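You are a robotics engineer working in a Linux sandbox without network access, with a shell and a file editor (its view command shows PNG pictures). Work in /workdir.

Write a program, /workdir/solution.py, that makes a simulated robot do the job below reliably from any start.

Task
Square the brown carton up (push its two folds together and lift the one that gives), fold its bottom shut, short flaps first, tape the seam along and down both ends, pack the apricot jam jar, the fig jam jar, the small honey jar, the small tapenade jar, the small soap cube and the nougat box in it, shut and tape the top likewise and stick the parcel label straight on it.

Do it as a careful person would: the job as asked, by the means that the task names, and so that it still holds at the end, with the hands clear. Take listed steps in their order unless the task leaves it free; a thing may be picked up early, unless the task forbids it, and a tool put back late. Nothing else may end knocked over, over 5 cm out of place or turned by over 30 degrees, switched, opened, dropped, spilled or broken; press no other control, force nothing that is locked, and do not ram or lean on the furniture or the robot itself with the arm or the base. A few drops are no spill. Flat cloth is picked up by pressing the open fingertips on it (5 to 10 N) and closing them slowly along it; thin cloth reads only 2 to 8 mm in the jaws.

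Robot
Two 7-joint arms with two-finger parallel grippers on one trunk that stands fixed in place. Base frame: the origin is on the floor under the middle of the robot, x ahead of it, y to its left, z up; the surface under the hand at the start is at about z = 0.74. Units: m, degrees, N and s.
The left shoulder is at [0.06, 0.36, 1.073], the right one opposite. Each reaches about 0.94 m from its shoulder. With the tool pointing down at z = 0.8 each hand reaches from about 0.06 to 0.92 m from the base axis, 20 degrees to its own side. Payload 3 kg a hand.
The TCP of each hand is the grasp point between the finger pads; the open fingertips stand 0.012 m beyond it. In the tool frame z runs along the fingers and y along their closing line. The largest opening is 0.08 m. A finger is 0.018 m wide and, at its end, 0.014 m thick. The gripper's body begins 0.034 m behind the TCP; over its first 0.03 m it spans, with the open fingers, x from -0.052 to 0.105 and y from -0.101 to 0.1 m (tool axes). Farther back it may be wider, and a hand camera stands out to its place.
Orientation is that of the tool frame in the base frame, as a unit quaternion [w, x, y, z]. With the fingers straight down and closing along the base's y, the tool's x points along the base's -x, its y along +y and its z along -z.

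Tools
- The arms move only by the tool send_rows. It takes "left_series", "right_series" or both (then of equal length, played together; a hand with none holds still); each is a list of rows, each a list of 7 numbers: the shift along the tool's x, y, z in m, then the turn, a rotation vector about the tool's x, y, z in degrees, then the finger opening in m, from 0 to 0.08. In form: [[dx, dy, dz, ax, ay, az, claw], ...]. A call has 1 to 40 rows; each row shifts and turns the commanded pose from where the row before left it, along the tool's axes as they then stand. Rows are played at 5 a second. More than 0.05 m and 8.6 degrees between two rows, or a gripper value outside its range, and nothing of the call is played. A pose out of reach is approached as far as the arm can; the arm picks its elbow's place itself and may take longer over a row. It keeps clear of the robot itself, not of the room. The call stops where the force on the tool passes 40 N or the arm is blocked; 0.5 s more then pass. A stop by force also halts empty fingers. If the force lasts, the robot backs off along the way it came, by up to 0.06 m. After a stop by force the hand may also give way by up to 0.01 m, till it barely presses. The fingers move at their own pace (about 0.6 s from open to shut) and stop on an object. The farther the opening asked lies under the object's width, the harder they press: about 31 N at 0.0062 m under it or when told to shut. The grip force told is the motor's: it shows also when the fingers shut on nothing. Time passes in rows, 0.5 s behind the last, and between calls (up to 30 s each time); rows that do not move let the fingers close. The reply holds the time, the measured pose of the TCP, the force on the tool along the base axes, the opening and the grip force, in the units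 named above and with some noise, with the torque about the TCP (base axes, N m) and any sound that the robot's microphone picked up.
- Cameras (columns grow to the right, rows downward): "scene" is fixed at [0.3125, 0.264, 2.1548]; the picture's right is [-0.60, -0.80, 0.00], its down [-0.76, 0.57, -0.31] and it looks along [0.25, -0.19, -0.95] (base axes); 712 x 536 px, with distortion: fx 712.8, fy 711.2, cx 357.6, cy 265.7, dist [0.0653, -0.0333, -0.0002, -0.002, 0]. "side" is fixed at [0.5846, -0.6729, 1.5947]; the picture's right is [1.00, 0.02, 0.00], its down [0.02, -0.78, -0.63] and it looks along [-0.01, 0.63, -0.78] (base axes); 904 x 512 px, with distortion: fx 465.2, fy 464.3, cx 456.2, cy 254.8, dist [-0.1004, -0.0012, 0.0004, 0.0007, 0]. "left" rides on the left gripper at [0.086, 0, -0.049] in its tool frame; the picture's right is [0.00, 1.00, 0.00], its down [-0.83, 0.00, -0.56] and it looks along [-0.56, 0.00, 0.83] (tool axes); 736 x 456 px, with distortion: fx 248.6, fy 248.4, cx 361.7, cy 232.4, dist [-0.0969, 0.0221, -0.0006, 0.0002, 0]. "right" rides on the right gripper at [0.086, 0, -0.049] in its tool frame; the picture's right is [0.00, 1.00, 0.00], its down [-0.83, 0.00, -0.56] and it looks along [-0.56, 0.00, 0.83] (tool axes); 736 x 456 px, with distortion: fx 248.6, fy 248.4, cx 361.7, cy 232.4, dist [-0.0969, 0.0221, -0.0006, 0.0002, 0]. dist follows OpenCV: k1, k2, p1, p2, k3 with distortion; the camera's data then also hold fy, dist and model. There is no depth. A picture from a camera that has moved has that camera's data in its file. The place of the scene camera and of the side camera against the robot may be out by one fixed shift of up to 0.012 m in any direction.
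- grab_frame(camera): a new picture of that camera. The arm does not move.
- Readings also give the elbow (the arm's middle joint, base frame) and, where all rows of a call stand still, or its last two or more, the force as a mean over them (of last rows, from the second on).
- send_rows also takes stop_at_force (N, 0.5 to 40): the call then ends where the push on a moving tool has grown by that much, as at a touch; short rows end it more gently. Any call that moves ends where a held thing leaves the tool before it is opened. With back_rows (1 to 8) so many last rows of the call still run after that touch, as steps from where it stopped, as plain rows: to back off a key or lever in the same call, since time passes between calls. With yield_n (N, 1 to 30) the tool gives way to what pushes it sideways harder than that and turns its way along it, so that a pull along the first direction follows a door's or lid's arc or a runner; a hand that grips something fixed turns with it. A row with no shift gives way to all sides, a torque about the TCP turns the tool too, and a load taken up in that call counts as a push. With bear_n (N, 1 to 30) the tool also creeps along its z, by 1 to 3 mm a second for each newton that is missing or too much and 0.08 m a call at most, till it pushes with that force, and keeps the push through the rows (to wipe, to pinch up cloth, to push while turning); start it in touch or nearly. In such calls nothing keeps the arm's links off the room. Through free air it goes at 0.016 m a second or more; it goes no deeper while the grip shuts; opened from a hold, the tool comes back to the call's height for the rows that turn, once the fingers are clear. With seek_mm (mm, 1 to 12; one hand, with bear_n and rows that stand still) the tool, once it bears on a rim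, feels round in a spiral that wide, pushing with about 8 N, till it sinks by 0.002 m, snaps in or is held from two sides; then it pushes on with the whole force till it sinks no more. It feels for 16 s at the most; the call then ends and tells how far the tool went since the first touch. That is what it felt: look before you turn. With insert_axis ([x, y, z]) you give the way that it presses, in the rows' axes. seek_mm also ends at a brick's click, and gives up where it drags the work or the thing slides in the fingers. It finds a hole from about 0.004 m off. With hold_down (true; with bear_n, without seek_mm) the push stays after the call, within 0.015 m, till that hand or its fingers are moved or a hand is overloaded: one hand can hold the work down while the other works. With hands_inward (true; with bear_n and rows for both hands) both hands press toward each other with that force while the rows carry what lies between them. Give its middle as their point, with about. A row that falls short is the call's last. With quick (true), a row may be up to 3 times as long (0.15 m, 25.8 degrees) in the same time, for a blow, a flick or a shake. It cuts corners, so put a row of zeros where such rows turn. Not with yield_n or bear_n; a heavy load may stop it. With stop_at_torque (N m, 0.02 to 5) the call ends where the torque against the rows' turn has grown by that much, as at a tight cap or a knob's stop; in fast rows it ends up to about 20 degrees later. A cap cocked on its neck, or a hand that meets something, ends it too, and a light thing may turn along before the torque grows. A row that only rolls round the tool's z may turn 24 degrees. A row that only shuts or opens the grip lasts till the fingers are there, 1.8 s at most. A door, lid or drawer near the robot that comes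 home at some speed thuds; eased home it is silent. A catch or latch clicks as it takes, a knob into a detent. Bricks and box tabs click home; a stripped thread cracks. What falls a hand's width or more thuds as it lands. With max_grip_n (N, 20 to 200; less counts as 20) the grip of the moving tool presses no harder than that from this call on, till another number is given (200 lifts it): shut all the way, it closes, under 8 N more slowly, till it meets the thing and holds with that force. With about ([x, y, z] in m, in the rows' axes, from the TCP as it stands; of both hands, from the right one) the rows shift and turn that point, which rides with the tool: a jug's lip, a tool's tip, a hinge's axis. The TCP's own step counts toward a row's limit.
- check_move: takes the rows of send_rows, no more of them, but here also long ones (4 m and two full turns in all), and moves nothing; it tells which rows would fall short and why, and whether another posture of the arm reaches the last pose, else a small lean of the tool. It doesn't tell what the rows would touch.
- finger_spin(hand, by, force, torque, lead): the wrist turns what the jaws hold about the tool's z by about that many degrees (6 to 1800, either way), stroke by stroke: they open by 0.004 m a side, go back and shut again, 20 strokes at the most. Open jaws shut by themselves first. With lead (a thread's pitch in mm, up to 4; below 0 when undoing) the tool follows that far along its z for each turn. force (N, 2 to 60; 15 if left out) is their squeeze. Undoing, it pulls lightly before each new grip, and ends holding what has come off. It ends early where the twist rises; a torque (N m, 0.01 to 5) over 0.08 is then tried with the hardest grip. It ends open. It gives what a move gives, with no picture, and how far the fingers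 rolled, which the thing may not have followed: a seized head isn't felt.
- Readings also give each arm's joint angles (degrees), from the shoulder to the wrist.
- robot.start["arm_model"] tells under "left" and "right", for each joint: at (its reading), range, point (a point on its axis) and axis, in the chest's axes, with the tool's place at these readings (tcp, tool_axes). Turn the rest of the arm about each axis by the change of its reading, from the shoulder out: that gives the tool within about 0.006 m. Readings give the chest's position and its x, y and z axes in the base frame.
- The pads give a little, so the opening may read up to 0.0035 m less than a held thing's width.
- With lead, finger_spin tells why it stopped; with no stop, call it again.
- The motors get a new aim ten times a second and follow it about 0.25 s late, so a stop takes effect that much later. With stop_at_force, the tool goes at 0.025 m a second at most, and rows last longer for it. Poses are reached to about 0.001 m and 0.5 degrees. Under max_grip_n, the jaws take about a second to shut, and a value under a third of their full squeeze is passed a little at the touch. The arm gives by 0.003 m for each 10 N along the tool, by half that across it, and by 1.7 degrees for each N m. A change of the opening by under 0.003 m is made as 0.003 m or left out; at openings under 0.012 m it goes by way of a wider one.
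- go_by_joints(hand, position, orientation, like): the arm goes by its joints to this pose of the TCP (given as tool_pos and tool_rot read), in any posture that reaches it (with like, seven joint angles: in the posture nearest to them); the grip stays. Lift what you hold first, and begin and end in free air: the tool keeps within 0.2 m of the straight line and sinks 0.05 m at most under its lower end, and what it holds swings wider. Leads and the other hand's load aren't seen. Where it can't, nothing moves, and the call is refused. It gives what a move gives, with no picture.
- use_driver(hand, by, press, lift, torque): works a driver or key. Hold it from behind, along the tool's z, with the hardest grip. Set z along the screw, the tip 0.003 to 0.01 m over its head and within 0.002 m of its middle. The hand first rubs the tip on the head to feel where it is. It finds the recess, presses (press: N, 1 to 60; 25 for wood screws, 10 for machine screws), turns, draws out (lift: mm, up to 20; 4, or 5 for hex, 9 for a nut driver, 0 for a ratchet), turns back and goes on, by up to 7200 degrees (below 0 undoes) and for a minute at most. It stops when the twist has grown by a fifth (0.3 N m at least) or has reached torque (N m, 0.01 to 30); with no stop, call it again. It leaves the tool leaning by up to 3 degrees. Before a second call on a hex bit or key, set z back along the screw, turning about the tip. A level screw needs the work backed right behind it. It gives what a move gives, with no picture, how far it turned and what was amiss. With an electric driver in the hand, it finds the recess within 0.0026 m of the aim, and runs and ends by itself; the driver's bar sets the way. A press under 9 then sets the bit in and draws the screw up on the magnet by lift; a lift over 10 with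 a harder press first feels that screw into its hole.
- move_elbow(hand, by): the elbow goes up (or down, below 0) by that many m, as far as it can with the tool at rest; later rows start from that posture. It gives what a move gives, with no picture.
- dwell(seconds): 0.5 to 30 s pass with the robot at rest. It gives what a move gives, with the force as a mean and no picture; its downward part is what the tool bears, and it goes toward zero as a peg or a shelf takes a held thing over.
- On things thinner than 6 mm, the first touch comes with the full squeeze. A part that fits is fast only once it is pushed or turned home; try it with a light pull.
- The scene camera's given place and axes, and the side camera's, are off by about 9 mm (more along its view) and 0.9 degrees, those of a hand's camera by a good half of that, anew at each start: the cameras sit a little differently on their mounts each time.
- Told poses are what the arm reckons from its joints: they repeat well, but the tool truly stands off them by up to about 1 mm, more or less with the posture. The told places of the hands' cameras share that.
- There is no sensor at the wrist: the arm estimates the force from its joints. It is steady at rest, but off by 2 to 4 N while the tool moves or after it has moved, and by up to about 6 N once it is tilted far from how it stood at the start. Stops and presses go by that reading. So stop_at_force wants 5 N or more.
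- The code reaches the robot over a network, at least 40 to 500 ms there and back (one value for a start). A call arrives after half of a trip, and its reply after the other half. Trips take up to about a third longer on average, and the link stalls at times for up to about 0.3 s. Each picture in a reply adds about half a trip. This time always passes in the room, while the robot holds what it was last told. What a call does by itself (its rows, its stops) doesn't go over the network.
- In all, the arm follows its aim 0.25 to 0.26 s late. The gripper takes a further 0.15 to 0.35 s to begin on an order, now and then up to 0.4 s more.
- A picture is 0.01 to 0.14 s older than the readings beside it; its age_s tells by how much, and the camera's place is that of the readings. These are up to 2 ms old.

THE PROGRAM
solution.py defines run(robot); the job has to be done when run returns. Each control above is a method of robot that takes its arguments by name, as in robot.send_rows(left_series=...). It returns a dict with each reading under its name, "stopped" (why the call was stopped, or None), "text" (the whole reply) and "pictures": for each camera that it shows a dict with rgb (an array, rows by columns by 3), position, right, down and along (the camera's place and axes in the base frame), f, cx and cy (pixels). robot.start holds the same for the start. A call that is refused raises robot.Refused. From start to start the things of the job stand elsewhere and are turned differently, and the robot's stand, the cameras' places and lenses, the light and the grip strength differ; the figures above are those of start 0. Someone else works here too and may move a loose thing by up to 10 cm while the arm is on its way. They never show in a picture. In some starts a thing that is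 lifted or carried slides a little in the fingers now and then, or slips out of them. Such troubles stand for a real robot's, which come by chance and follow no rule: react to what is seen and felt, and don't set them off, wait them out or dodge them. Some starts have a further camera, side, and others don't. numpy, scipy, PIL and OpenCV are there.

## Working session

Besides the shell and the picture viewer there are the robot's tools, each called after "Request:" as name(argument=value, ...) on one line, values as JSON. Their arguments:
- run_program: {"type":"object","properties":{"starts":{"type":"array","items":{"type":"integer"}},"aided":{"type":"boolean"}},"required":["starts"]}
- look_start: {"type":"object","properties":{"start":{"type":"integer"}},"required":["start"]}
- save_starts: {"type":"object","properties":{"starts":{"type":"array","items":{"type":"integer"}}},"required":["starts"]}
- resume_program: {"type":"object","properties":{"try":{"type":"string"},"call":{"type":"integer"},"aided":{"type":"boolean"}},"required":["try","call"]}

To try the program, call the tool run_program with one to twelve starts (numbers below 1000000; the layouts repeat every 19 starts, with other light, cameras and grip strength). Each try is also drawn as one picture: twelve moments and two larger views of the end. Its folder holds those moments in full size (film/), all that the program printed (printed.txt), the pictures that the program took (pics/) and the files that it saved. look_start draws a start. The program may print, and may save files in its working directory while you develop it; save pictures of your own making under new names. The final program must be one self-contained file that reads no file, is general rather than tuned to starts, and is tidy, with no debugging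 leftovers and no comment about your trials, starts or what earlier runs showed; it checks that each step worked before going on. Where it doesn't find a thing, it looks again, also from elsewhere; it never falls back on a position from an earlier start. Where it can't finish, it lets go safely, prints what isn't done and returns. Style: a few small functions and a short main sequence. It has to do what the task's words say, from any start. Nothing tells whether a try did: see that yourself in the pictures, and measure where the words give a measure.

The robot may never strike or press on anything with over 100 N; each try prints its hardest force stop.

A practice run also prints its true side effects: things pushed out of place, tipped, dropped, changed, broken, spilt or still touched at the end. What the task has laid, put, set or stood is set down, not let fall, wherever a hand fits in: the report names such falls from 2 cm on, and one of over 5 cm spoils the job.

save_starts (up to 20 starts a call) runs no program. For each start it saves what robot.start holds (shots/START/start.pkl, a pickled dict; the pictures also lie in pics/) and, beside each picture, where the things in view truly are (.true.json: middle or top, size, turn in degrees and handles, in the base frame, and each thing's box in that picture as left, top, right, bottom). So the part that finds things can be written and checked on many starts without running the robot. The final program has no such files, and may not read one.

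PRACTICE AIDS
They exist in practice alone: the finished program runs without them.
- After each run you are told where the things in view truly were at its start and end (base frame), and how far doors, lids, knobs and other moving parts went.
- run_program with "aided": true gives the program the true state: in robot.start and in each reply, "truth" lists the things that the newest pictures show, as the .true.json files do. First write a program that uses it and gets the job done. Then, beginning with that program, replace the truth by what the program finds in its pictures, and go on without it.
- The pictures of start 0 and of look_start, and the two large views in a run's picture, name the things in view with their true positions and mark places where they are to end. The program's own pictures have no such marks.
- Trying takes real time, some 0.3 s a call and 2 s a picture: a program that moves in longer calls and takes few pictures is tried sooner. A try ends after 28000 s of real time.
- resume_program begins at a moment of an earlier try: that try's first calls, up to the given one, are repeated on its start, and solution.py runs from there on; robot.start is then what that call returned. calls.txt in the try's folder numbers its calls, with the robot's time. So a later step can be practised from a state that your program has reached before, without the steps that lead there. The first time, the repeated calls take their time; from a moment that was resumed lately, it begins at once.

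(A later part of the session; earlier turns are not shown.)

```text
truly, at the start (base frame, m): brown carton middle [0.666, -0.041, 0.741], turned -123.0 degrees; apricot jam jar middle [0.661, 0.257, 0.774], turned -179.0 degrees; brown carton inside top [0.631, -0.018, 0.813], turned -123.0 degrees; fig jam jar middle [0.579, 0.255, 0.774], turned -179.0 degrees; small honey jar middle [0.663, 0.172, 0.774], turned -179.0 degrees; small tapenade jar middle [0.581, 0.17, 0.774], turned -179.0 degrees; small soap cube middle [0.659, 0.342, 0.767], turned -179.0 degrees; nougat box middle [0.578, 0.34, 0.765], turned -179.0 degrees; parcel label middle [0.689, -0.509, 0.815], turned -92.0 degrees; brown carton back wall middle [0.59, -0.158, 0.75], turned to 178.0 degrees (shut 90.0, open 0.0); brown carton back top flap middle [0.659, -0.203, 0.75], turned to 0.0 degrees (shut 90.0, open 0.0); brown carton right wall middle [0.573, -0.183, 0.744], turned to 2.0 degrees (shut 90.0, open 0.0); brown carton back bottom flap middle [0.52, -0.113, 0.75], turned to 0.0 degrees (shut 90.0, open 0.0); brown carton right top flap middle [0.64, -0.227, 0.744], turned to -0.0 degrees (shut 90.0, open 0.0); brown carton right bottom flap middle [0.506, -0.14, 0.744], turned to -0.0 degrees (shut 90.0, open 0.0); brown carton front top flap middle [0.735, -0.086, 0.741], turned to 0.0 degrees (shut 90.0, open 0.0)
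truly, at the end (base frame, m): brown carton middle [0.539, 0.024, 0.843], turned -90.0 degrees; apricot jam jar middle [0.661, 0.257, 0.774], turned -179.0 degrees; brown carton inside top [0.581, -0.047, 0.843], turned -90.0 degrees; fig jam jar middle [0.579, 0.255, 0.774], turned -179.0 degrees; small honey jar middle [0.663, 0.172, 0.774], turned -179.0 degrees; small tapenade jar middle [0.581, 0.17, 0.774], turned -179.0 degrees; small soap cube middle [0.659, 0.342, 0.767], turned -179.0 degrees; nougat box middle [0.578, 0.34, 0.765], turned -179.0 degrees; parcel label middle [0.689, -0.509, 0.815], turned -92.0 degrees; brown carton right wall middle [0.539, -0.048, 0.945], turned to 89.5 degrees (shut 90.0, open 0.0); brown carton right top flap middle [0.459, -0.048, 0.945], turned to 0.1 degrees (shut 90.0, open 0.0); brown carton right bottom flap middle [0.583, -0.048, 0.909], turned to 89.9 degrees (shut 90.0, open 0.0); brown carton back wall middle [0.538, -0.119, 0.843], turned to 90.5 degrees (shut 90.0, open 0.0); brown carton front top flap middle [0.456, 0.024, 0.843], turned to 0.8 degrees (shut 90.0, open 0.0); brown carton back top flap middle [0.455, -0.118, 0.843], turned to 0.8 degrees (shut 90.0, open 0.0); brown carton front bottom flap middle [0.586, -0.011, 0.843], turned to 90.2 degrees (shut 90.0, open 0.0)
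truly, parts that move: brown carton back wall turns from 90 (shut) to 0 (open) degrees: 178 at the start, 46.4 to 178 on the way, 90.5 at the end; brown carton back top flap turns from 90 (shut) to 0 (open) degrees: 0 at the start, 0 to 0.9 on the way, 0.8 at the end; brown carton right wall turns from 90 (shut) to 0 (open) degrees: 2 at the start, 2 to 133.6 on the way, 89.5 at the end; brown carton back bottom flap turns from 90 (shut) to 0 (open) degrees: 0 at the start, -56.3 to 90.3 on the way, 90.1 at the end; brown carton right top flap turns from 90 (shut) to 0 (open) degrees: -0 at the start, -0 to 0.1 on the way, 0.1 at the end; brown carton right bottom flap turns from 90 (shut) to 0 (open) degrees: -0 at the start, -0 to 102.7 on the way, 89.9 at the end; brown carton front top flap turns from 90 (shut) to 0 (open) degrees: 0 at the start, 0 to 1.5 on the way, 0.8 at the end; brown carton left bottom flap turns from 90 (shut) to 0 (open) degrees: 0 at the start, 0 to 102.7 on the way, 89.9 at the end

start 99: the program ran to its end; ended at 2179 s after 778 calls; force stops 0; side effects: none; picture: runs/067_start99/film.png
truly, at the start (base frame, m): brown carton middle [0.647, 0.027, 0.741], turned -119.0 degrees; apricot jam jar middle [0.744, 0.284, 0.774], turned 93.0 degrees; brown carton inside top [0.61, 0.047, 0.813], turned -119.0 degrees; fig jam jar middle [0.74, 0.366, 0.774], turned 93.0 degrees; small honey jar middle [0.66, 0.279, 0.774], turned 93.0 degrees; small tapenade jar middle [0.655, 0.361, 0.774], turned 93.0 degrees; small soap cube middle [0.829, 0.288, 0.767], turned 93.0 degrees; nougat box middle [0.825, 0.37, 0.765], turned 93.0 degrees; parcel label middle [0.67, -0.513, 0.815], turned -89.0 degrees;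 brown carton back bottom flap middle [0.507, -0.056, 0.75], turned to 0.0 degrees (shut 90.0, open 0.0); brown carton right bottom flap middle [0.496, -0.084, 0.744], turned to -0.0 degrees (shut 90.0, open 0.0); brown carton back wall middle [0.58, -0.096, 0.75], turned to 178.0 degrees (shut 90.0, open 0.0); brown carton front bottom flap middle [0.574, 0.067, 0.741], turned to 0.0 degrees (shut 90.0, open 0.0); brown carton back top flap middle [0.653, -0.136, 0.75], turned to 0.0 degrees (shut 90.0, open 0.0); brown carton left bottom flap middle [0.592, 0.092, 0.747], turned to 0.0 degrees (shut 90.0, open 0.0); brown carton left wall middle [0.661, 0.053, 0.747], turned to 2.0 degrees (shut 90.0, open 0.0)
truly, at the end (base frame, m): brown carton middle [0.56, 0.071, 0.789], turned 10.0 degrees; apricot jam jar middle [0.647, -0.019, 0.775], turned 109.0 degrees; brown carton inside top [0.572, 0.001, 0.747], turned 10.0 degrees; fig jam jar middle [0.635, 0.048, 0.775], turned 104.0 degrees; small honey jar middle [0.516, -0.041, 0.775], turned 105.0 degrees; small tapenade jar middle [0.503, 0.023, 0.775], turned 106.0 degrees; small soap cube middle [0.579, -0.034, 0.765], turned 102.0 degrees; nougat box middle [0.566, 0.036, 0.763], turned 100.0 degrees; parcel label middle [0.699, -0.429, 0.79], turned -2.0 degrees; brown carton front top flap middle [0.566, 0.036, 0.836], turned to 90.0 degrees (shut 90.0, open 0.0); brown carton back top flap middle [0.58, -0.035, 0.836], turned to 89.9 degrees (shut 90.0, open 0.0); brown carton left top flap middle [0.508, -0.01, 0.833], turned to 89.7 degrees (shut 90.0, open 0.0); brown carton right top flap middle [0.638, 0.012, 0.833], turned to 89.7 degrees (shut 90.0, open 0.0); brown carton back wall middle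 [0.586, -0.07, 0.789], turned to 90.5 degrees (shut 90.0, open 0.0); brown carton left wall middle [0.473, -0.017, 0.789], turned to 89.5 degrees (shut 90.0, open 0.0); brown carton right wall middle [0.673, 0.018, 0.789], turned to 89.5 degrees (shut 90.0, open 0.0)
truly, parts that move: brown carton back bottom flap turns from 90 (shut) to 0 (open) degrees: 0 at the start, -58.1 to 90.3 on the way, 90 at the end; brown carton right bottom flap turns from 90 (shut) to 0 (open) degrees: -0 at the start, -0 to 102.8 on the way, 89.7 at the end; brown carton back wall turns from 90 (shut) to 0 (open) degrees: 178 at the start, 46 to 178 on the way, 90.5 at the end; brown carton front bottom flap turns from 90 (shut) to 0 (open) degrees: 0 at the start, -56.9 to 90.3 on the way, 90 at the end; brown carton back top flap turns from 90 (shut) to 0 (open) degrees: 0 at the start, -124.2 to 90.1 on the way, 89.9 at the end; brown carton left bottom flap turns from 90 (shut) to 0 (open) degrees: 0 at the start, 0 to 102.7 on the way, 89.7 at the end; brown carton left wall turns from 90 (shut) to 0 (open) degrees: 2 at the start, 2 to 134 on the way, 89.5 at the end; brown carton right wall turns from 90 (shut) to 0 (open) degrees: 2 at the start, 2 to 89.7 on the way, 89.5 at the end

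start 100: the program ran to its end; ended at 594 s after 274 calls; force stops 0; side effects: none; picture: runs/067_start100/film.png
truly, at the start (base frame, m): brown carton middle [0.607, 0.107, 0.741], turned -69.0 degrees; apricot jam jar middle [0.794, 0.37, 0.774], turned 91.0 degrees; brown carton inside top [0.568, 0.093, 0.813], turned -69.0 degrees; fig jam jar middle [0.792, 0.452, 0.774], turned 91.0 degrees; small honey jar middle [0.709, 0.369, 0.774], turned 91.0 degrees; small tapenade jar middle [0.707, 0.451, 0.774], turned 91.0 degrees; small soap cube middle [0.879, 0.372, 0.767], turned 91.0 degrees; nougat box middle [0.877, 0.454, 0.765], turned 91.0 degrees; parcel label middle [0.733, -0.415, 0.815], turned -88.0 degrees; brown carton back bottom flap middle [0.579, -0.053, 0.75], turned to 0.0 degrees (shut 90.0, open 0.0); brown carton front bottom flap middle [0.53, 0.078, 0.741], turned to 0.0 degrees (shut 90.0, open 0.0); brown carton left bottom flap middle [0.522, 0.108, 0.747], turned to 0.0 degrees (shut 90.0, open 0.0); brown carton back wall middle [0.657, -0.024, 0.75], turned to 178.0 degrees (shut 90.0, open 0.0); brown carton left wall middle [0.597, 0.136, 0.747], turned to 2.0 degrees (shut 90.0, open 0.0)
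truly, at the end (base frame, m): brown carton middle [0.542, 0.05, 0.843], turned 92.0 degrees; apricot jam jar middle [0.794, 0.37, 0.774], turned 91.0 degrees; brown carton inside top [0.586, -0.021, 0.843], turned 92.0 degrees; fig jam jar middle [0.792, 0.452, 0.774], turned 91.0 degrees; small honey jar middle [0.709, 0.369, 0.774], turned 91.0 degrees; small tapenade jar middle [0.707, 0.451, 0.774], turned 91.0 degrees; small soap cube middle [0.879, 0.372, 0.767], turned 91.0 degrees; nougat box middle [0.877, 0.454, 0.765], turned 91.0 degrees; parcel label middle [0.733, -0.415, 0.815], turned -88.0 degrees; brown carton right wall middle [0.544, -0.022, 0.945], turned to 90.2 degrees (shut 90.0, open 0.0); brown carton right top flap middle [0.464, -0.024, 0.945], turned to 0.0 degrees (shut 90.0, open 0.0); brown carton back wall middle [0.546, -0.094, 0.843], turned to 89.8 degrees (shut 90.0, open 0.0); brown carton back top flap middle [0.463, -0.095, 0.843], turned to 0.9 degrees (shut 90.0, open 0.0); brown carton front top flap middle [0.459, 0.047, 0.843], turned to 0.9 degrees (shut 90.0, open 0.0); brown carton back bottom flap middle [0.592, -0.057, 0.843], turned to 89.9 degrees (shut 90.0, open 0.0); brown carton front bottom flap middle [0.59, 0.015, 0.843], turned to 90.0 degrees (shut 90.0, open 0.0)
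truly, parts that move: brown carton back bottom flap turns from 90 (shut) to 0 (open) degrees: 0 at the start, -57.7 to 90 on the way, 89.9 at the end; brown carton front bottom flap turns from 90 (shut) to 0 (open) degrees: 0 at the start, -56.4 to 90.1 on the way, 90 at the end; brown carton left bottom flap turns from 90 (shut) to 0 (open) degrees: 0 at the start, 0 to 102.6 on the way, 89.7 at the end; brown carton back wall turns from 90 (shut) to 0 (open) degrees: 178 at the start, 45.5 to 178 on the way, 89.8 at the end; brown carton left wall turns from 90 (shut) to 0 (open) degrees: 2 at the start, 2 to 134.5 on the way, 90.2 at the end; brown carton left top flap turns from 90 (shut) to 0 (open) degrees: 0 at the start, 0 to 1.3 on the way, 1.3 at the end; brown carton front top flap turns from 90 (shut) to 0 (open) degrees: 0 at the start, 0 to 0.9 on the way, 0.9 at the end; brown carton right bottom flap turns from 90 (shut) to 0 (open) degrees: -0 at the start, -0 to 102.8 on the way, 89.7 at the end

start 101: the program ran to its end; ended at 1048 s after 423 calls; force stops 0; side effects: pc gun is still touched; picture: runs/067_start101/film.png
truly, at the start (base frame, m): brown carton middle [0.562, -0.103, 0.741], turned -71.0 degrees; apricot jam jar middle [0.667, 0.182, 0.774], turned 12.0 degrees; brown carton inside top [0.523, -0.117, 0.813], turned -71.0 degrees; fig jam jar middle [0.747, 0.199, 0.774], turned 12.0 degrees; small honey jar middle [0.649, 0.265, 0.774], turned 12.0 degrees; small tapenade jar middle [0.729, 0.282, 0.774], turned 12.0 degrees; small soap cube middle [0.685, 0.099, 0.767], turned 12.0 degrees; nougat box middle [0.765, 0.116, 0.765], turned 12.0 degrees; parcel label middle [0.653, -0.568, 0.815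], turned -73.0 degrees; brown carton back bottom flap middle [0.53, -0.262, 0.75], turned to 0.0 degrees (shut 90.0, open 0.0); brown carton right bottom flap middle [0.543, -0.29, 0.744], turned to -0.0 degrees (shut 90.0, open 0.0); brown carton back wall middle [0.608, -0.235, 0.75], turned to 178.0 degrees (shut 90.0, open 0.0); goods tray middle [0.707, 0.191, 0.748], turned 12.0 degrees; brown carton front bottom flap middle [0.484, -0.13, 0.741], turned to 0.0 degrees (shut 90.0, open 0.0); brown carton left bottom flap middle [0.477, -0.101, 0.747], turned to 0.0 degrees (shut 90.0, open 0.0); green tape gun middle [0.603, -0.398, 0.769], turned 1.0 degrees
truly, at the end (base frame, m): brown carton middle [0.573, -0.02, 0.789], turned 0.0 degrees; apricot jam jar middle [0.642, -0.121, 0.775], turned 11.0 degrees; brown carton inside top [0.573, -0.091, 0.747], turned 0.0 degrees; fig jam jar middle [0.642, -0.054, 0.775], turned 13.0 degrees; small honey jar middle [0.505, -0.12, 0.775], turned 11.0 degrees; small tapenade jar middle [0.505, -0.055, 0.775], turned 11.0 degrees; small soap cube middle [0.574, -0.122, 0.765], turned 0.0 degrees; nougat box middle [0.574, -0.055, 0.763], turned 0.0 degrees; parcel label middle [0.653, -0.568, 0.815], turned -73.0 degrees; green tape gun middle [0.463, -0.136, 0.974], turned -14.0 degrees; brown carton left top flap middle [0.506, -0.092, 0.833], turned to 89.6 degrees (shut 90.0, open 0.0); brown carton left wall middle [0.471, -0.092, 0.789], turned to 90.2 degrees (shut 90.0, open 0.0); brown carton front top flap middle [0.573, -0.055, 0.836], turned to 89.8 degrees (shut 90.0, open 0.0); brown carton back top flap middle [0.572, -0.127, 0.837], turned to 89.4 degrees (shut 90.0, open 0.0); brown carton left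 bottom flap middle [0.506, -0.092, 0.745], turned to 89.7 degrees (shut 90.0, open 0.0); brown carton back wall middle [0.572, -0.163, 0.789], turned to 89.8 degrees (shut 90.0, open 0.0)
truly, parts that move: brown carton back bottom flap turns from 90 (shut) to 0 (open) degrees: 0 at the start, -56.8 to 90.2 on the way, 90 at the end; brown carton right bottom flap turns from 90 (shut) to 0 (open) degrees: -0 at the start, -0 to 102.4 on the way, 89.7 at the end; brown carton back wall turns from 90 (shut) to 0 (open) degrees: 178 at the start, 45.4 to 178 on the way, 89.8 at the end; brown carton front bottom flap turns from 90 (shut) to 0 (open) degrees: 0 at the start, -55.3 to 90.3 on the way, 90 at the end; brown carton left bottom flap turns from 90 (shut) to 0 (open) degrees: 0 at the start, 0 to 102.6 on the way, 89.7 at the end; brown carton left wall turns from 90 (shut) to 0 (open) degrees: 2 at the start, 2 to 134.6 on the way, 90.2 at the end; brown carton back top flap turns from 90 (shut) to 0 (open) degrees: 0 at the start, -123.5 to 90.3 on the way, 89.4 at the end; brown carton front top flap turns from 90 (shut) to 0 (open) degrees: 0 at the start, -145.8 to 90.4 on the way, 89.8 at the end

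start 102: the program ran to its end; ended at 1080 s after 484 calls; force stops 0; side effects: none; picture: runs/067_start102/film.png
truly, at the start (base frame, m): brown carton middle [0.631, 0.037, 0.741], turned -103.0 degrees; apricot jam jar middle [0.714, 0.342, 0.774], turned -22.0 degrees; brown carton inside top [0.59, 0.047, 0.813], turned -103.0 degrees; fig jam jar middle [0.79, 0.312, 0.774], turned -22.0 degrees; small honey jar middle [0.746, 0.421, 0.774], turned -22.0 degrees; small tapenade jar middle [0.822, 0.39, 0.774], turned -22.0 degrees; small soap cube middle [0.682, 0.264, 0.767], turned -22.0 degrees; nougat box middle [0.758, 0.233, 0.765], turned -22.0 degrees; parcel label middle [0.714, -0.51, 0.815], turned -90.0 degrees; brown carton back wall middle [0.599, -0.099, 0.75], turned to 178.0 degrees (shut 90.0, open 0.0); brown carton right wall middle [0.592, -0.129, 0.744], turned to 2.0 degrees (shut 90.0, open 0.0); brown carton back bottom flap middle [0.518, -0.08, 0.75], turned to 0.0 degrees (shut 90.0, open 0.0); brown carton back top flap middle [0.679, -0.118, 0.75], turned to 0.0 degrees (shut 90.0, open 0.0); brown carton right bottom flap middle [0.514, -0.11, 0.744], turned to -0.0 degrees (shut 90.0, open 0.0); brown carton right top flap middle [0.669, -0.147, 0.744], turned to -0.0 degrees (shut 90.0, open 0.0); brown carton front bottom flap middle [0.55, 0.056, 0.741], turned to 0.0 degrees (shut 90.0, open 0.0)
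truly, at the end (base frame, m): brown carton middle [0.571, 0.051, 0.789], turned -1.0 degrees; apricot jam jar middle [0.639, -0.051, 0.775], turned -27.0 degrees; brown carton inside top [0.57, -0.02, 0.747], turned -1.0 degrees; small honey jar middle [0.502, -0.053, 0.775], turned -27.0 degrees; small soap cube middle [0.572, -0.052, 0.765], turned -1.0 degrees; nougat box middle [0.57, 0.014, 0.763], turned -91.0 degrees; parcel label middle [0.565, 0.004, 0.838], turned -91.0 degrees; brown carton back top flap middle [0.571, -0.056, 0.836], turned to 90.0 degrees (shut 90.0, open 0.0); brown carton left top flap middle [0.504, -0.019, 0.833], turned to 89.8 degrees (shut 90.0, open 0.0); brown carton back wall middle [0.57, -0.092, 0.789], turned to 90.6 degrees (shut 90.0, open 0.0); brown carton front top flap middle [0.57, 0.016, 0.836], turned to 90.1 degrees (shut 90.0, open 0.0); green tape gun middle [0.654, -0.349, 0.769], turned 3.0 degrees; brown carton left wall middle [0.469, -0.019, 0.789], turned to 89.4 degrees (shut 90.0, open 0.0); brown carton right top flap middle [0.636, -0.021, 0.833], turned to 89.8 degrees (shut 90.0, open 0.0); brown carton back bottom flap middle [0.571, -0.056, 0.741], turned to 90.0 degrees (shut 90.0, open 0.0); brown carton left bottom flap middle [0.504, -0.019, 0.745], turned to 89.7 degrees (shut 90.0, open 0.0)
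truly, parts that move: brown carton back wall turns from 90 (shut) to 0 (open) degrees: 178 at the start, 46.1 to 178 on the way, 90.6 at the end; brown carton right wall turns from 90 (shut) to 0 (open) degrees: 2 at the start, 2 to 133.9 on the way, 89.4 at the end; brown carton back bottom flap turns from 90 (shut) to 0 (open) degrees: 0 at the start, -57.6 to 90.3 on the way, 90 at the end; brown carton back top flap turns from 90 (shut) to 0 (open) degrees: 0 at the start, -123.7 to 90.3 on the way, 90 at the end; brown carton right bottom flap turns from 90 (shut) to 0 (open) degrees: -0 at the start, -0 to 102.9 on the way, 89.7 at the end; brown carton right top flap turns from 90 (shut) to 0 (open) degrees: -0 at the start, -98.4 to 114.2 on the way, 89.8 at the end; brown carton front bottom flap turns from 90 (shut) to 0 (open) degrees: 0 at the start, -57.8 to 90.3 on the way, 90 at the end; brown carton left bottom flap turns from 90 (shut) to 0 (open) degrees: 0 at the start, 0 to 102.6 on the way, 89.7 at the end

start 103: the program ran to its end; ended at 1725 s after 694 calls; force stops 0; side effects: none; picture: runs/067_start103/film.png
truly, at the start (base frame, m): apricot jam jar middle [0.632, 0.468, 0.774], turned -106.0 degrees; brown carton inside top [0.646, 0.152, 0.813], turned -126.0 degrees; fig jam jar middle [0.61, 0.389, 0.774], turned -106.0 degrees; small honey jar middle [0.714, 0.445, 0.774], turned -106.0 degrees; small tapenade jar middle [0.692, 0.366, 0.774], turned -106.0 degrees; small soap cube middle [0.55, 0.491, 0.767], turned -106.0 degrees; nougat box middle [0.528, 0.412, 0.765], turned -106.0 degrees; parcel label middle [0.689, -0.404, 0.815], turned -97.0 degrees; brown carton right bottom flap middle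 [0.516, 0.036, 0.744], turned to -0.0 degrees (shut 90.0, open 0.0); brown carton right wall middle [0.581, -0.011, 0.744], turned to 2.0 degrees (shut 90.0, open 0.0); brown carton back bottom flap middle [0.531, 0.062, 0.75], turned to 0.0 degrees (shut 90.0, open 0.0); brown carton back wall middle [0.598, 0.014, 0.75], turned to 178.0 degrees (shut 90.0, open 0.0); brown carton right top flap middle [0.645, -0.057, 0.744], turned to -0.0 degrees (shut 90.0, open 0.0); brown carton back top flap middle [0.665, -0.035, 0.75], turned to 0.0 degrees (shut 90.0, open 0.0); goods tray middle [0.621, 0.429, 0.748], turned -106.0 degrees; green tape gun middle [0.635, -0.243, 0.769], turned 4.0 degrees
truly, at the end (base frame, m): brown carton middle [0.572, 0.049, 0.789], turned -1.0 degrees; apricot jam jar middle [0.639, -0.053, 0.775], turned -100.0 degrees; brown carton inside top [0.571, -0.022, 0.747], turned -1.0 degrees; fig jam jar middle [0.641, 0.014, 0.775], turned -103.0 degrees; small honey jar middle [0.504, -0.053, 0.775], turned -106.0 degrees; small tapenade jar middle [0.504, 0.014, 0.775], turned -106.0 degrees; nougat box middle [0.572, 0.013, 0.763], turned -91.0 degrees; parcel label middle [0.566, 0.003, 0.838], turned -91.0 degrees; brown carton back top flap middle [0.57, -0.058, 0.836], turned to 89.9 degrees (shut 90.0, open 0.0); brown carton left top flap middle [0.505, -0.021, 0.833], turned to 89.7 degrees (shut 90.0, open 0.0); brown carton back wall middle [0.57, -0.094, 0.789], turned to 90.1 degrees (shut 90.0, open 0.0); green tape gun middle [0.63, -0.243, 0.769], turned 8.0 degrees; brown carton front top flap middle [0.572, 0.014, 0.836], turned to 90.0 degrees (shut 90.0, open 0.0); brown carton left wall middle [0.469, -0.021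, 0.789], turned to 89.9 degrees (shut 90.0, open 0.0); brown carton right top flap middle [0.637, -0.023, 0.833], turned to 89.7 degrees (shut 90.0, open 0.0); goods tray middle [0.621, 0.429, 0.748], turned -106.0 degrees
truly, parts that move: brown carton right bottom flap turns from 90 (shut) to 0 (open) degrees: -0 at the start, -0 to 102.6 on the way, 89.7 at the end; brown carton right wall turns from 90 (shut) to 0 (open) degrees: 2 at the start, 2 to 133.9 on the way, 89.9 at the end; brown carton back bottom flap turns from 90 (shut) to 0 (open) degrees: 0 at the start, -56.4 to 90.3 on the way, 90 at the end; brown carton back wall turns from 90 (shut) to 0 (open) degrees: 178 at the start, 46.1 to 178 on the way, 90.1 at the end; brown carton right top flap turns from 90 (shut) to 0 (open) degrees: -0 at the start, -99.2 to 112.7 on the way, 89.7 at the end; brown carton back top flap turns from 90 (shut) to 0 (open) degrees: 0 at the start, -123.8 to 90.3 on the way, 89.9 at the end; brown carton left bottom flap turns from 90 (shut) to 0 (open) degrees: 0 at the start, 0 to 102.6 on the way, 89.7 at the end; brown carton front bottom flap turns from 90 (shut) to 0 (open) degrees: 0 at the start, -56.2 to 90.3 on the way, 90 at the end

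start 104: the program ran to its end; ended at 988 s after 448 calls; force stops 0; side effects: none; picture: runs/067_start104/film.png
truly, at the start (base frame, m): brown carton middle [0.587, 0.035, 0.741], turned -69.0 degrees; apricot jam jar middle [0.591, 0.318, 0.774], turned 69.0 degrees; brown carton inside top [0.547, 0.02, 0.813], turned -69.0 degrees; fig jam jar middle [0.62, 0.395, 0.774], turned 69.0 degrees; small honey jar middle [0.512, 0.348, 0.774], turned 69.0 degrees; small tapenade jar middle [0.541, 0.425, 0.774], turned 69.0 degrees; small soap cube middle [0.671, 0.288, 0.767], turned 69.0 degrees; nougat box middle [0.7, 0.365, 0.765], turned 69.0 degrees; parcel label middle [0.612, -0.463, 0.815], turned -83.0 degrees; brown carton back wall middle [0.636, -0.096, 0.75], turned to 178.0 degrees (shut 90.0, open 0.0); brown carton right wall middle [0.647, -0.124, 0.744], turned to 2.0 degrees (shut 90.0, open 0.0); brown carton back top flap middle [0.714, -0.067, 0.75], turned to 0.0 degrees (shut 90.0, open 0.0); brown carton right top flap middle [0.721, -0.096, 0.744], turned to -0.0 degrees (shut 90.0, open 0.0); brown carton back bottom flap middle [0.559, -0.125, 0.75], turned to 0.0 degrees (shut 90.0, open 0.0); brown carton right bottom flap middle [0.573, -0.152, 0.744], turned to -0.0 degrees (shut 90.0, open 0.0); goods tray middle [0.606, 0.357, 0.748], turned 69.0 degrees
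truly, at the end (base frame, m): brown carton middle [0.575, 0.05, 0.789], turned -1.0 degrees; apricot jam jar middle [0.644, -0.053, 0.775], turned 62.0 degrees; brown carton inside top [0.574, -0.022, 0.747], turned -1.0 degrees; fig jam jar middle [0.644, 0.014, 0.775], turned 68.0 degrees; small honey jar middle [0.506, -0.051, 0.775], turned 69.0 degrees; small tapenade jar middle [0.511, 0.014, 0.775], turned 68.0 degrees; small soap cube middle [0.576, -0.055, 0.765], turned 89.0 degrees; nougat box middle [0.576, 0.014, 0.763], turned 0.0 degrees; parcel label middle [0.567, 0.005, 0.838], turned -90.0 degrees; brown carton back top flap middle [0.575, -0.058, 0.836], turned to 90.0 degrees (shut 90.0, open 0.0); green tape gun middle [0.595, -0.306, 0.769], turned 1.0 degrees; brown carton left top flap middle [0.509, -0.021, 0.833], turned to 89.9 degrees (shut 90.0, open 0.0); brown carton back wall middle [0.574, -0.094, 0.789], turned to 90.7 degrees (shut 90.0, open 0.0); goods tray middle [0.606, 0.357, 0.748], turned 69.0 degrees; brown carton front top flap middle [0.575, 0.014, 0.836], turned to 90.2 degrees (shut 90.0, open 0.0); brown carton left wall middle [0.473, -0.02, 0.789], turned to 89.3 degrees (shut 90.0, open 0.0)
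truly, parts that move: brown carton back wall turns from 90 (shut) to 0 (open) degrees: 178 at the start, 46.2 to 178 on the way, 90.7 at the end; brown carton right wall turns from 90 (shut) to 0 (open) degrees: 2 at the start, 2 to 133.8 on the way, 89.3 at the end; brown carton back top flap turns from 90 (shut) to 0 (open) degrees: 0 at the start, -124.5 to 90.3 on the way, 90 at the end; brown carton right top flap turns from 90 (shut) to 0 (open) degrees: -0 at the start, -98.8 to 113.2 on the way, 89.9 at the end; brown carton back bottom flap turns from 90 (shut) to 0 (open) degrees: 0 at the start, -57.1 to 90.3 on the way, 90 at the end; brown carton right bottom flap turns from 90 (shut) to 0 (open) degrees: -0 at the start, -0 to 102.8 on the way, 89.7 at the end; brown carton left bottom flap turns from 90 (shut) to 0 (open) degrees: 0 at the start, 0 to 102.6 on the way, 89.7 at the end; brown carton left wall turns from 90 (shut) to 0 (open) degrees: 2 at the start, 2 to 99.3 on the way, 89.3 at the end

start 105: the program ran to its end; ended at 1193 s after 486 calls; force stops 0; side effects: none; picture: runs/067_start105/film.png
truly, at the start (base frame, m): brown carton middle [0.607, 0.088, 0.741], turned -99.0 degrees; apricot jam jar middle [0.74, 0.411, 0.774], turned -137.0 degrees; brown carton inside top [0.565, 0.094, 0.813], turned -99.0 degrees; fig jam jar middle [0.68, 0.355, 0.774], turned -137.0 degrees; small honey jar middle [0.798, 0.348, 0.774], turned -137.0 degrees; small tapenade jar middle [0.737, 0.292, 0.774], turned -137.0 degrees; small soap cube middle [0.683, 0.473, 0.767], turned -137.0 degrees; nougat box middle [0.622, 0.418, 0.765], turned -137.0 degrees; parcel label middle [0.637, -0.414, 0.815], turned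 -82.0 degrees; brown carton back bottom flap middle [0.503, -0.037, 0.75], turned to 0.0 degrees (shut 90.0, open 0.0); brown carton right bottom flap middle [0.502, -0.068, 0.744], turned to -0.0 degrees (shut 90.0, open 0.0); brown carton back wall middle [0.585, -0.05, 0.75], turned to 178.0 degrees (shut 90.0, open 0.0); brown carton front bottom flap middle [0.525, 0.101, 0.741], turned to 0.0 degrees (shut 90.0, open 0.0); brown carton back top flap middle [0.667, -0.063, 0.75], turned to 0.0 degrees (shut 90.0, open 0.0); brown carton left bottom flap middle [0.533, 0.13, 0.747], turned to 0.0 degrees (shut 90.0, open 0.0); green tape gun middle [0.609, -0.227, 0.769], turned -9.0 degrees
truly, at the end (base frame, m): brown carton middle [0.407, 0.067, 0.789], turned -6.0 degrees; apricot jam jar middle [0.459, -0.041, 0.775], turned -140.0 degrees; fig jam jar middle [0.474, 0.025, 0.775], turned -141.0 degrees; small honey jar middle [0.337, -0.029, 0.775], turned -140.0 degrees; small tapenade jar middle [0.34, 0.038, 0.775], turned -141.0 degrees; small soap cube middle [0.4, -0.037, 0.765], turned 175.0 degrees; nougat box middle [0.405, 0.032, 0.763], turned 175.0 degrees; parcel label middle [0.637, -0.414, 0.815], turned -82.0 degrees; brown carton right top flap middle [0.467, -0.012, 0.833], turned to 89.6 degrees (shut 90.0, open 0.0); green tape gun middle [0.612, -0.22, 0.769], turned -7.0 degrees; brown carton front top flap middle [0.403, 0.032, 0.837], turned to 89.5 degrees (shut 90.0, open 0.0); brown carton back top flap middle [0.399, -0.04, 0.836], turned to 89.6 degrees (shut 90.0, open 0.0); brown carton right wall middle [0.502, -0.015, 0.789], turned to 88.9 degrees (shut 90.0, open 0.0)
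truly, parts that move: brown carton back bottom flap turns from 90 (shut) to 0 (open) degrees: 0 at the start, -58.2 to 90.4 on the way, 90 at the end; brown carton right bottom flap turns from 90 (shut) to 0 (open) degrees: -0 at the start, -0 to 103 on the way, 89.7 at the end; brown carton back wall turns from 90 (shut) to 0 (open) degrees: 178 at the start, 45.3 to 178 on the way, 91.1 at the end; brown carton front bottom flap turns from 90 (shut) to 0 (open) degrees: 0 at the start, -56.3 to 90.2 on the way, 90 at the end; brown carton back top flap turns from 90 (shut) to 0 (open) degrees: 0 at the start, -122.8 to 90 on the way, 89.6 at the end; brown carton left bottom flap turns from 90 (shut) to 0 (open) degrees: 0 at the start, 0 to 102.5 on the way, 89.7 at the end; brown carton left wall turns from 90 (shut) to 0 (open) degrees: 2 at the start, 2 to 100.5 on the way, 88.9 at the end; brown carton right wall turns from 90 (shut) to 0 (open) degrees: 2 at the start, 2 to 134.7 on the way, 88.9 at the end

start 106: the program ran to its end; ended at 1608 s after 626 calls; force stops 1, the hardest at 40 N; side effects: pc gun on the floor; picture: runs/067_start106/film.png
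truly, at the start (base frame, m): brown carton middle [0.611, 0.073, 0.741], turned -16.0 degrees; apricot jam jar middle [0.775, 0.374, 0.774], turned -108.0 degrees; brown carton inside top [0.599, 0.033, 0.813], turned -16.0 degrees; fig jam jar middle [0.75, 0.296, 0.774], turned -108.0 degrees; small honey jar middle [0.856, 0.348, 0.774], turned -108.0 degrees; small tapenade jar middle [0.831, 0.27, 0.774], turned -108.0 degrees; small soap cube middle [0.694, 0.4, 0.767], turned -108.0 degrees; nougat box middle [0.669, 0.321, 0.765], turned -108.0 degrees; parcel label middle [0.674, -0.517, 0.815], turned -78.0 degrees; green tape gun middle [0.648, -0.298, 0.769], turned 0.0 degrees; brown carton left bottom flap middle [0.56, 0.005, 0.747], turned to 0.0 degrees (shut 90.0, open 0.0); brown carton front bottom flap middle [0.588, -0.006, 0.741], turned to 0.0 degrees (shut 90.0, open 0.0); brown carton back bottom flap middle [0.723, -0.045, 0.75], turned to 0.0 degrees (shut 90.0, open 0.0); brown carton left top flap middle [0.604, 0.158, 0.747], turned to 0.0 degrees (shut 90.0, open 0.0); goods tray middle [0.763, 0.335, 0.748], turned -108.0 degrees; brown carton right bottom flap middle [0.753, -0.05, 0.744], turned to -0.0 degrees (shut 90.0, open 0.0)
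truly, at the end (base frame, m): brown carton middle [0.508, 0.052, 0.789], turned -2.0 degrees; apricot jam jar middle [0.576, -0.049, 0.775], turned -101.0 degrees; brown carton inside top [0.505, -0.019, 0.747], turned -2.0 degrees; fig jam jar middle [0.577, 0.016, 0.775], turned -109.0 degrees; small honey jar middle [0.431, -0.047, 0.775], turned -107.0 degrees; small tapenade jar middle [0.439, 0.019, 0.775], turned -110.0 degrees; parcel label middle [0.674, -0.517, 0.815], turned -78.0 degrees; brown carton right top flap middle [0.572, -0.022, 0.833], turned to 89.7 degrees (shut 90.0, open 0.0); brown carton back top flap middle [0.506, -0.055, 0.836], turned to 90.0 degrees (shut 90.0, open 0.0); brown carton front top flap middle [0.506, 0.017, 0.836], turned to 89.6 degrees (shut 90.0, open 0.0); brown carton right wall middle [0.608, -0.022, 0.789], turned to 89.2 degrees (shut 90.0, open 0.0); brown carton left top flap middle [0.44, -0.017, 0.833], turned to 89.7 degrees (shut 90.0, open 0.0); brown carton back wall middle [0.505, -0.091, 0.789], turned to 90.8 degrees (shut 90.0, open 0.0); brown carton right bottom flap middle [0.572, -0.022, 0.745], turned to 89.7 degrees (shut 90.0, open 0.0); brown carton back bottom flap middle [0.506, -0.055, 0.741], turned to 90.0 degrees (shut 90.0, open 0.0); brown carton left wall middle [0.405, -0.016, 0.789], turned to 89.2 degrees (shut 90.0, open 0.0)
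truly, parts that move: brown carton left bottom flap turns from 90 (shut) to 0 (open) degrees: 0 at the start, 0 to 102.7 on the way, 89.7 at the end; brown carton front bottom flap turns from 90 (shut) to 0 (open) degrees: 0 at the start, -56 to 90.3 on the way, 90 at the end; brown carton back bottom flap turns from 90 (shut) to 0 (open) degrees: 0 at the start, -57.8 to 90.3 on the way, 90 at the end; brown carton left top flap turns from 90 (shut) to 0 (open) degrees: 0 at the start, -97.7 to 108.3 on the way, 89.7 at the end; brown carton right bottom flap turns from 90 (shut) to 0 (open) degrees: -0 at the start, -0 to 102.6 on the way, 89.7 at the end; brown carton front top flap turns from 90 (shut) to 0 (open) degrees: 0 at the start, -145.4 to 89.8 on the way, 89.6 at the end; brown carton left wall turns from 90 (shut) to 0 (open) degrees: 2 at the start, 2 to 133.9 on the way, 89.2 at the end; brown carton back top flap turns from 90 (shut) to 0 (open) degrees: 0 at the start, -123 to 90.2 on the way, 90 at the end
```

```bash
cd /workdir; cat L T; for s in 95 96 97 98 99 100 101 102 103 104 105 106; do echo "--- $s"; grep -E "^== |Trouble|FAILED|Stopped" runs/067_start$s/log.txt | sed -E 's/ STATE.*//' | cut -c1-130 | grep -vE "^== [0-2]"; done
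```

```text
#!/bin/bash
# L run-dir [pattern] [width]: the log without the single moves, or with those that match
R=runs/$1; echo $R $(date +%T); cat $(find $R -name log.txt) | grep -aE "^[^#]|STOP${2:+|$2}" | sed -e 's/ STATE.*//;s/[BFLR][BT]:-\?0 //g' -e 's/ 0\./ ./g;s/-0\./-./g;s/\[0\./[./g;s/  */ /g;s/, /,/g' | cut -c1-${3:-200}
#!/bin/bash
# T run: the tape runs in short
sed -n '/^== 3 /,$p' runs/$1/log.txt | grep -aE "^[^#]|STOP|NOTE" | sed -E 's/ STATE.*//; s/\| th.* in / in /; s/^(#[0-9]+ [a-z_]+) .* F ([^|]*).*(NOTE|STOP)/\1 F \2/; s/   > //; s/ 0\./ ./g; s/(\.[0-9][0-9])[0-9]+/\1/g' | cut -c1-${2:-110} | tr '\n' ';' | sed -E 's/;(gun seen|== |[0-9]+ see_carton|Trouble|FAILED)/\n\1/g'; echo
--- 95
== 3 shut and tape the bottom t=201.0
== 4 turn the carton over t=374.3
== 5 pack the goods t=472.1
== 6 fold the top t=631.0
== 7 shut and tape the top t=674.0
Trouble: the tape has torn
Trouble: the tape has torn
Trouble: the tape has torn
Trouble: the tape has torn
Trouble: the tape has torn
Trouble: the tape has torn
FAILED the tape does not lie as it should
Stopped, as the tape does not lie as it should. Not done: shut and tape the top; stick the label on; take the hands clear
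--- 96
== 3 shut and tape the bottom t=268.8
== 4 turn the carton over t=463.0
== 5 pack the goods t=563.9
== 6 fold the top t=742.1
== 7 shut and tape the top t=791.8
Trouble: the tape has torn
Trouble: the tape has torn
Trouble: the tape has torn
Trouble: the tape has torn
Trouble: the tape has torn
Trouble: the tape has torn
FAILED the tape does not lie as it should
Stopped, as the tape does not lie as it should. Not done: shut and tape the top; stick the label on; take the hands clear
--- 97
== 3 shut and tape the bottom t=214.6
== 4 turn the carton over t=393.4
== 5 pack the goods t=497.7
== 6 fold the top t=669.2
== 7 shut and tape the top t=711.2
Trouble: the tape has torn
Trouble: the tape has torn
Trouble: the tape has torn
Trouble: a pose was out of reach
   > find FAILED [0.02, 0.08, 0.01, 0.01, 0.02, 0.08, 0.01, 0.01, 0.01, 0.03, 0.01, 0.01, 0.01, 0.06, 0.01, 0.01, 0.1, 0.07, 0.16,
FAILED the tape gun is nowhere to be seen
Stopped, as the tape gun is nowhere to be seen. Not done: shut and tape the top; stick the label on; take the hands clear
--- 98
== 3 shut and tape the bottom t=212.8
== 4 turn the carton over t=390.8
Trouble: a pose was out of reach
Trouble: a pose was out of reach
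Trouble: a pose was out of reach
FAILED the carton does not take the form that it should
Stopped, as the carton does not take the form that it should. Not done: turn the carton over; pack the goods; fold the top; shut a
--- 99
== 3 shut and tape the bottom t=191.4
== 4 turn the carton over t=363.1
== 5 pack the goods t=460.1
== 6 fold the top t=620.9
== 7 shut and tape the top t=659.4
Trouble: the tape has torn
Trouble: stopped in row 6 (right hand): the held thing left the tool; the commanded pose is now the measured one
Trouble: stopped in row 22 (right hand): the held thing left the tool; the commanded pose is now the measured one
Trouble: the tape has torn
Trouble: stopped in row 25 (right hand): the held thing left the tool; the commanded pose is now the measured one
== 8 stick the label on t=1919.8
Trouble: it found no way there; nothing moved
FAILED the label does not lie straight on the carton
Stopped, as the label does not lie straight on the carton. Not done: stick the label on; take the hands clear
--- 100
== 3 shut and tape the bottom t=204.1
Trouble: no tape is heard coming off the roll
== 4 turn the carton over t=490.8
Trouble: a pose was out of reach
Trouble: a pose was out of reach
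Trouble: a pose was out of reach
FAILED the carton does not take the form that it should
Stopped, as the carton does not take the form that it should. Not done: turn the carton over; pack the goods; fold the top; shut a
--- 101
== 3 shut and tape the bottom t=211.3
== 4 turn the carton over t=395.3
== 5 pack the goods t=489.7
== 6 fold the top t=648.3
== 7 shut and tape the top t=688.6
Trouble: no tape is heard coming off the roll
Trouble: the tape has torn
Trouble: a pose was out of reach
Trouble: a pose was out of reach
FAILED a pose was out of reach
Stopped, as a pose was out of reach. Not done: shut and tape the top; stick the label on; take the hands clear
--- 102
== 3 shut and tape the bottom t=177.7
== 4 turn the carton over t=357.1
== 5 pack the goods t=458.2
Trouble: the fingers did not find the nougat box
== 6 fold the top t=639.0
== 7 shut and tape the top t=679.0
Trouble: the tape has torn
== 8 stick the label on t=996.5
== 9 take the hands clear t=1077.6
--- 103
== 3 shut and tape the bottom t=225.8
== 4 turn the carton over t=404.0
== 5 pack the goods t=506.4
== 6 fold the top t=680.2
== 7 shut and tape the top t=725.1
Trouble: the tape has torn
Trouble: stopped in row 16 (right hand): the held thing left the tool; the commanded pose is now the measured one
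Trouble: stopped in row 13 (right hand): the held thing left the tool; the commanded pose is now the measured one
Trouble: the tape has torn
Trouble: the tape has torn
Trouble: the tape has torn
== 8 stick the label on t=1648.0
== 9 take the hands clear t=1721.2
--- 104
== 3 shut and tape the bottom t=233.5
== 4 turn the carton over t=401.8
== 5 pack the goods t=492.4
Trouble: stopped in row 8 (left hand): the held thing left the tool; the commanded pose is now the measured one
== 6 fold the top t=691.0
== 7 shut and tape the top t=734.7
== 8 stick the label on t=903.7
== 9 take the hands clear t=985.6
--- 105
== 3 shut and tape the bottom t=228.0
== 4 turn the carton over t=403.7
Trouble: a pose was out of reach
== 5 pack the goods t=544.0
== 6 fold the top t=716.6
== 7 shut and tape the top t=758.8
Trouble: no tape is heard coming off the roll
Trouble: the tape has torn
Trouble: the tape has torn
   > see_carton FAILED [0.1, 0.1, 0.12, 0.15, 0.12, 0.07]
FAILED the carton is not to be seen in the form that it should have
Stopped, as the carton is not to be seen in the form that it should have. Not done: shut and tape the top; stick the label on; tak
--- 106
== 3 shut and tape the bottom t=239.2
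== 4 turn the carton over t=580.7
== 5 pack the goods t=681.3
== 6 fold the top t=849.0
== 7 shut and tape the top t=891.6
Trouble: the tape has torn
Trouble: the tape has torn
Trouble: the tape has torn
Trouble: the tape has torn
Trouble: a pose was out of reach
   > find FAILED [0.01, 0.03, 0.01, 0.01, 0.01, 0.04, 0.01, 0.01, 0.01, 0.03, 0.01, 0.01, 0.01, 0.03, 0.01, 0.01, 0.03, 0.06, 0.08
FAILED the tape gun is nowhere to be seen
Stopped, as the tape gun is nowhere to be seen. Not done: shut and tape the top; stick the label on; take the hands clear
```

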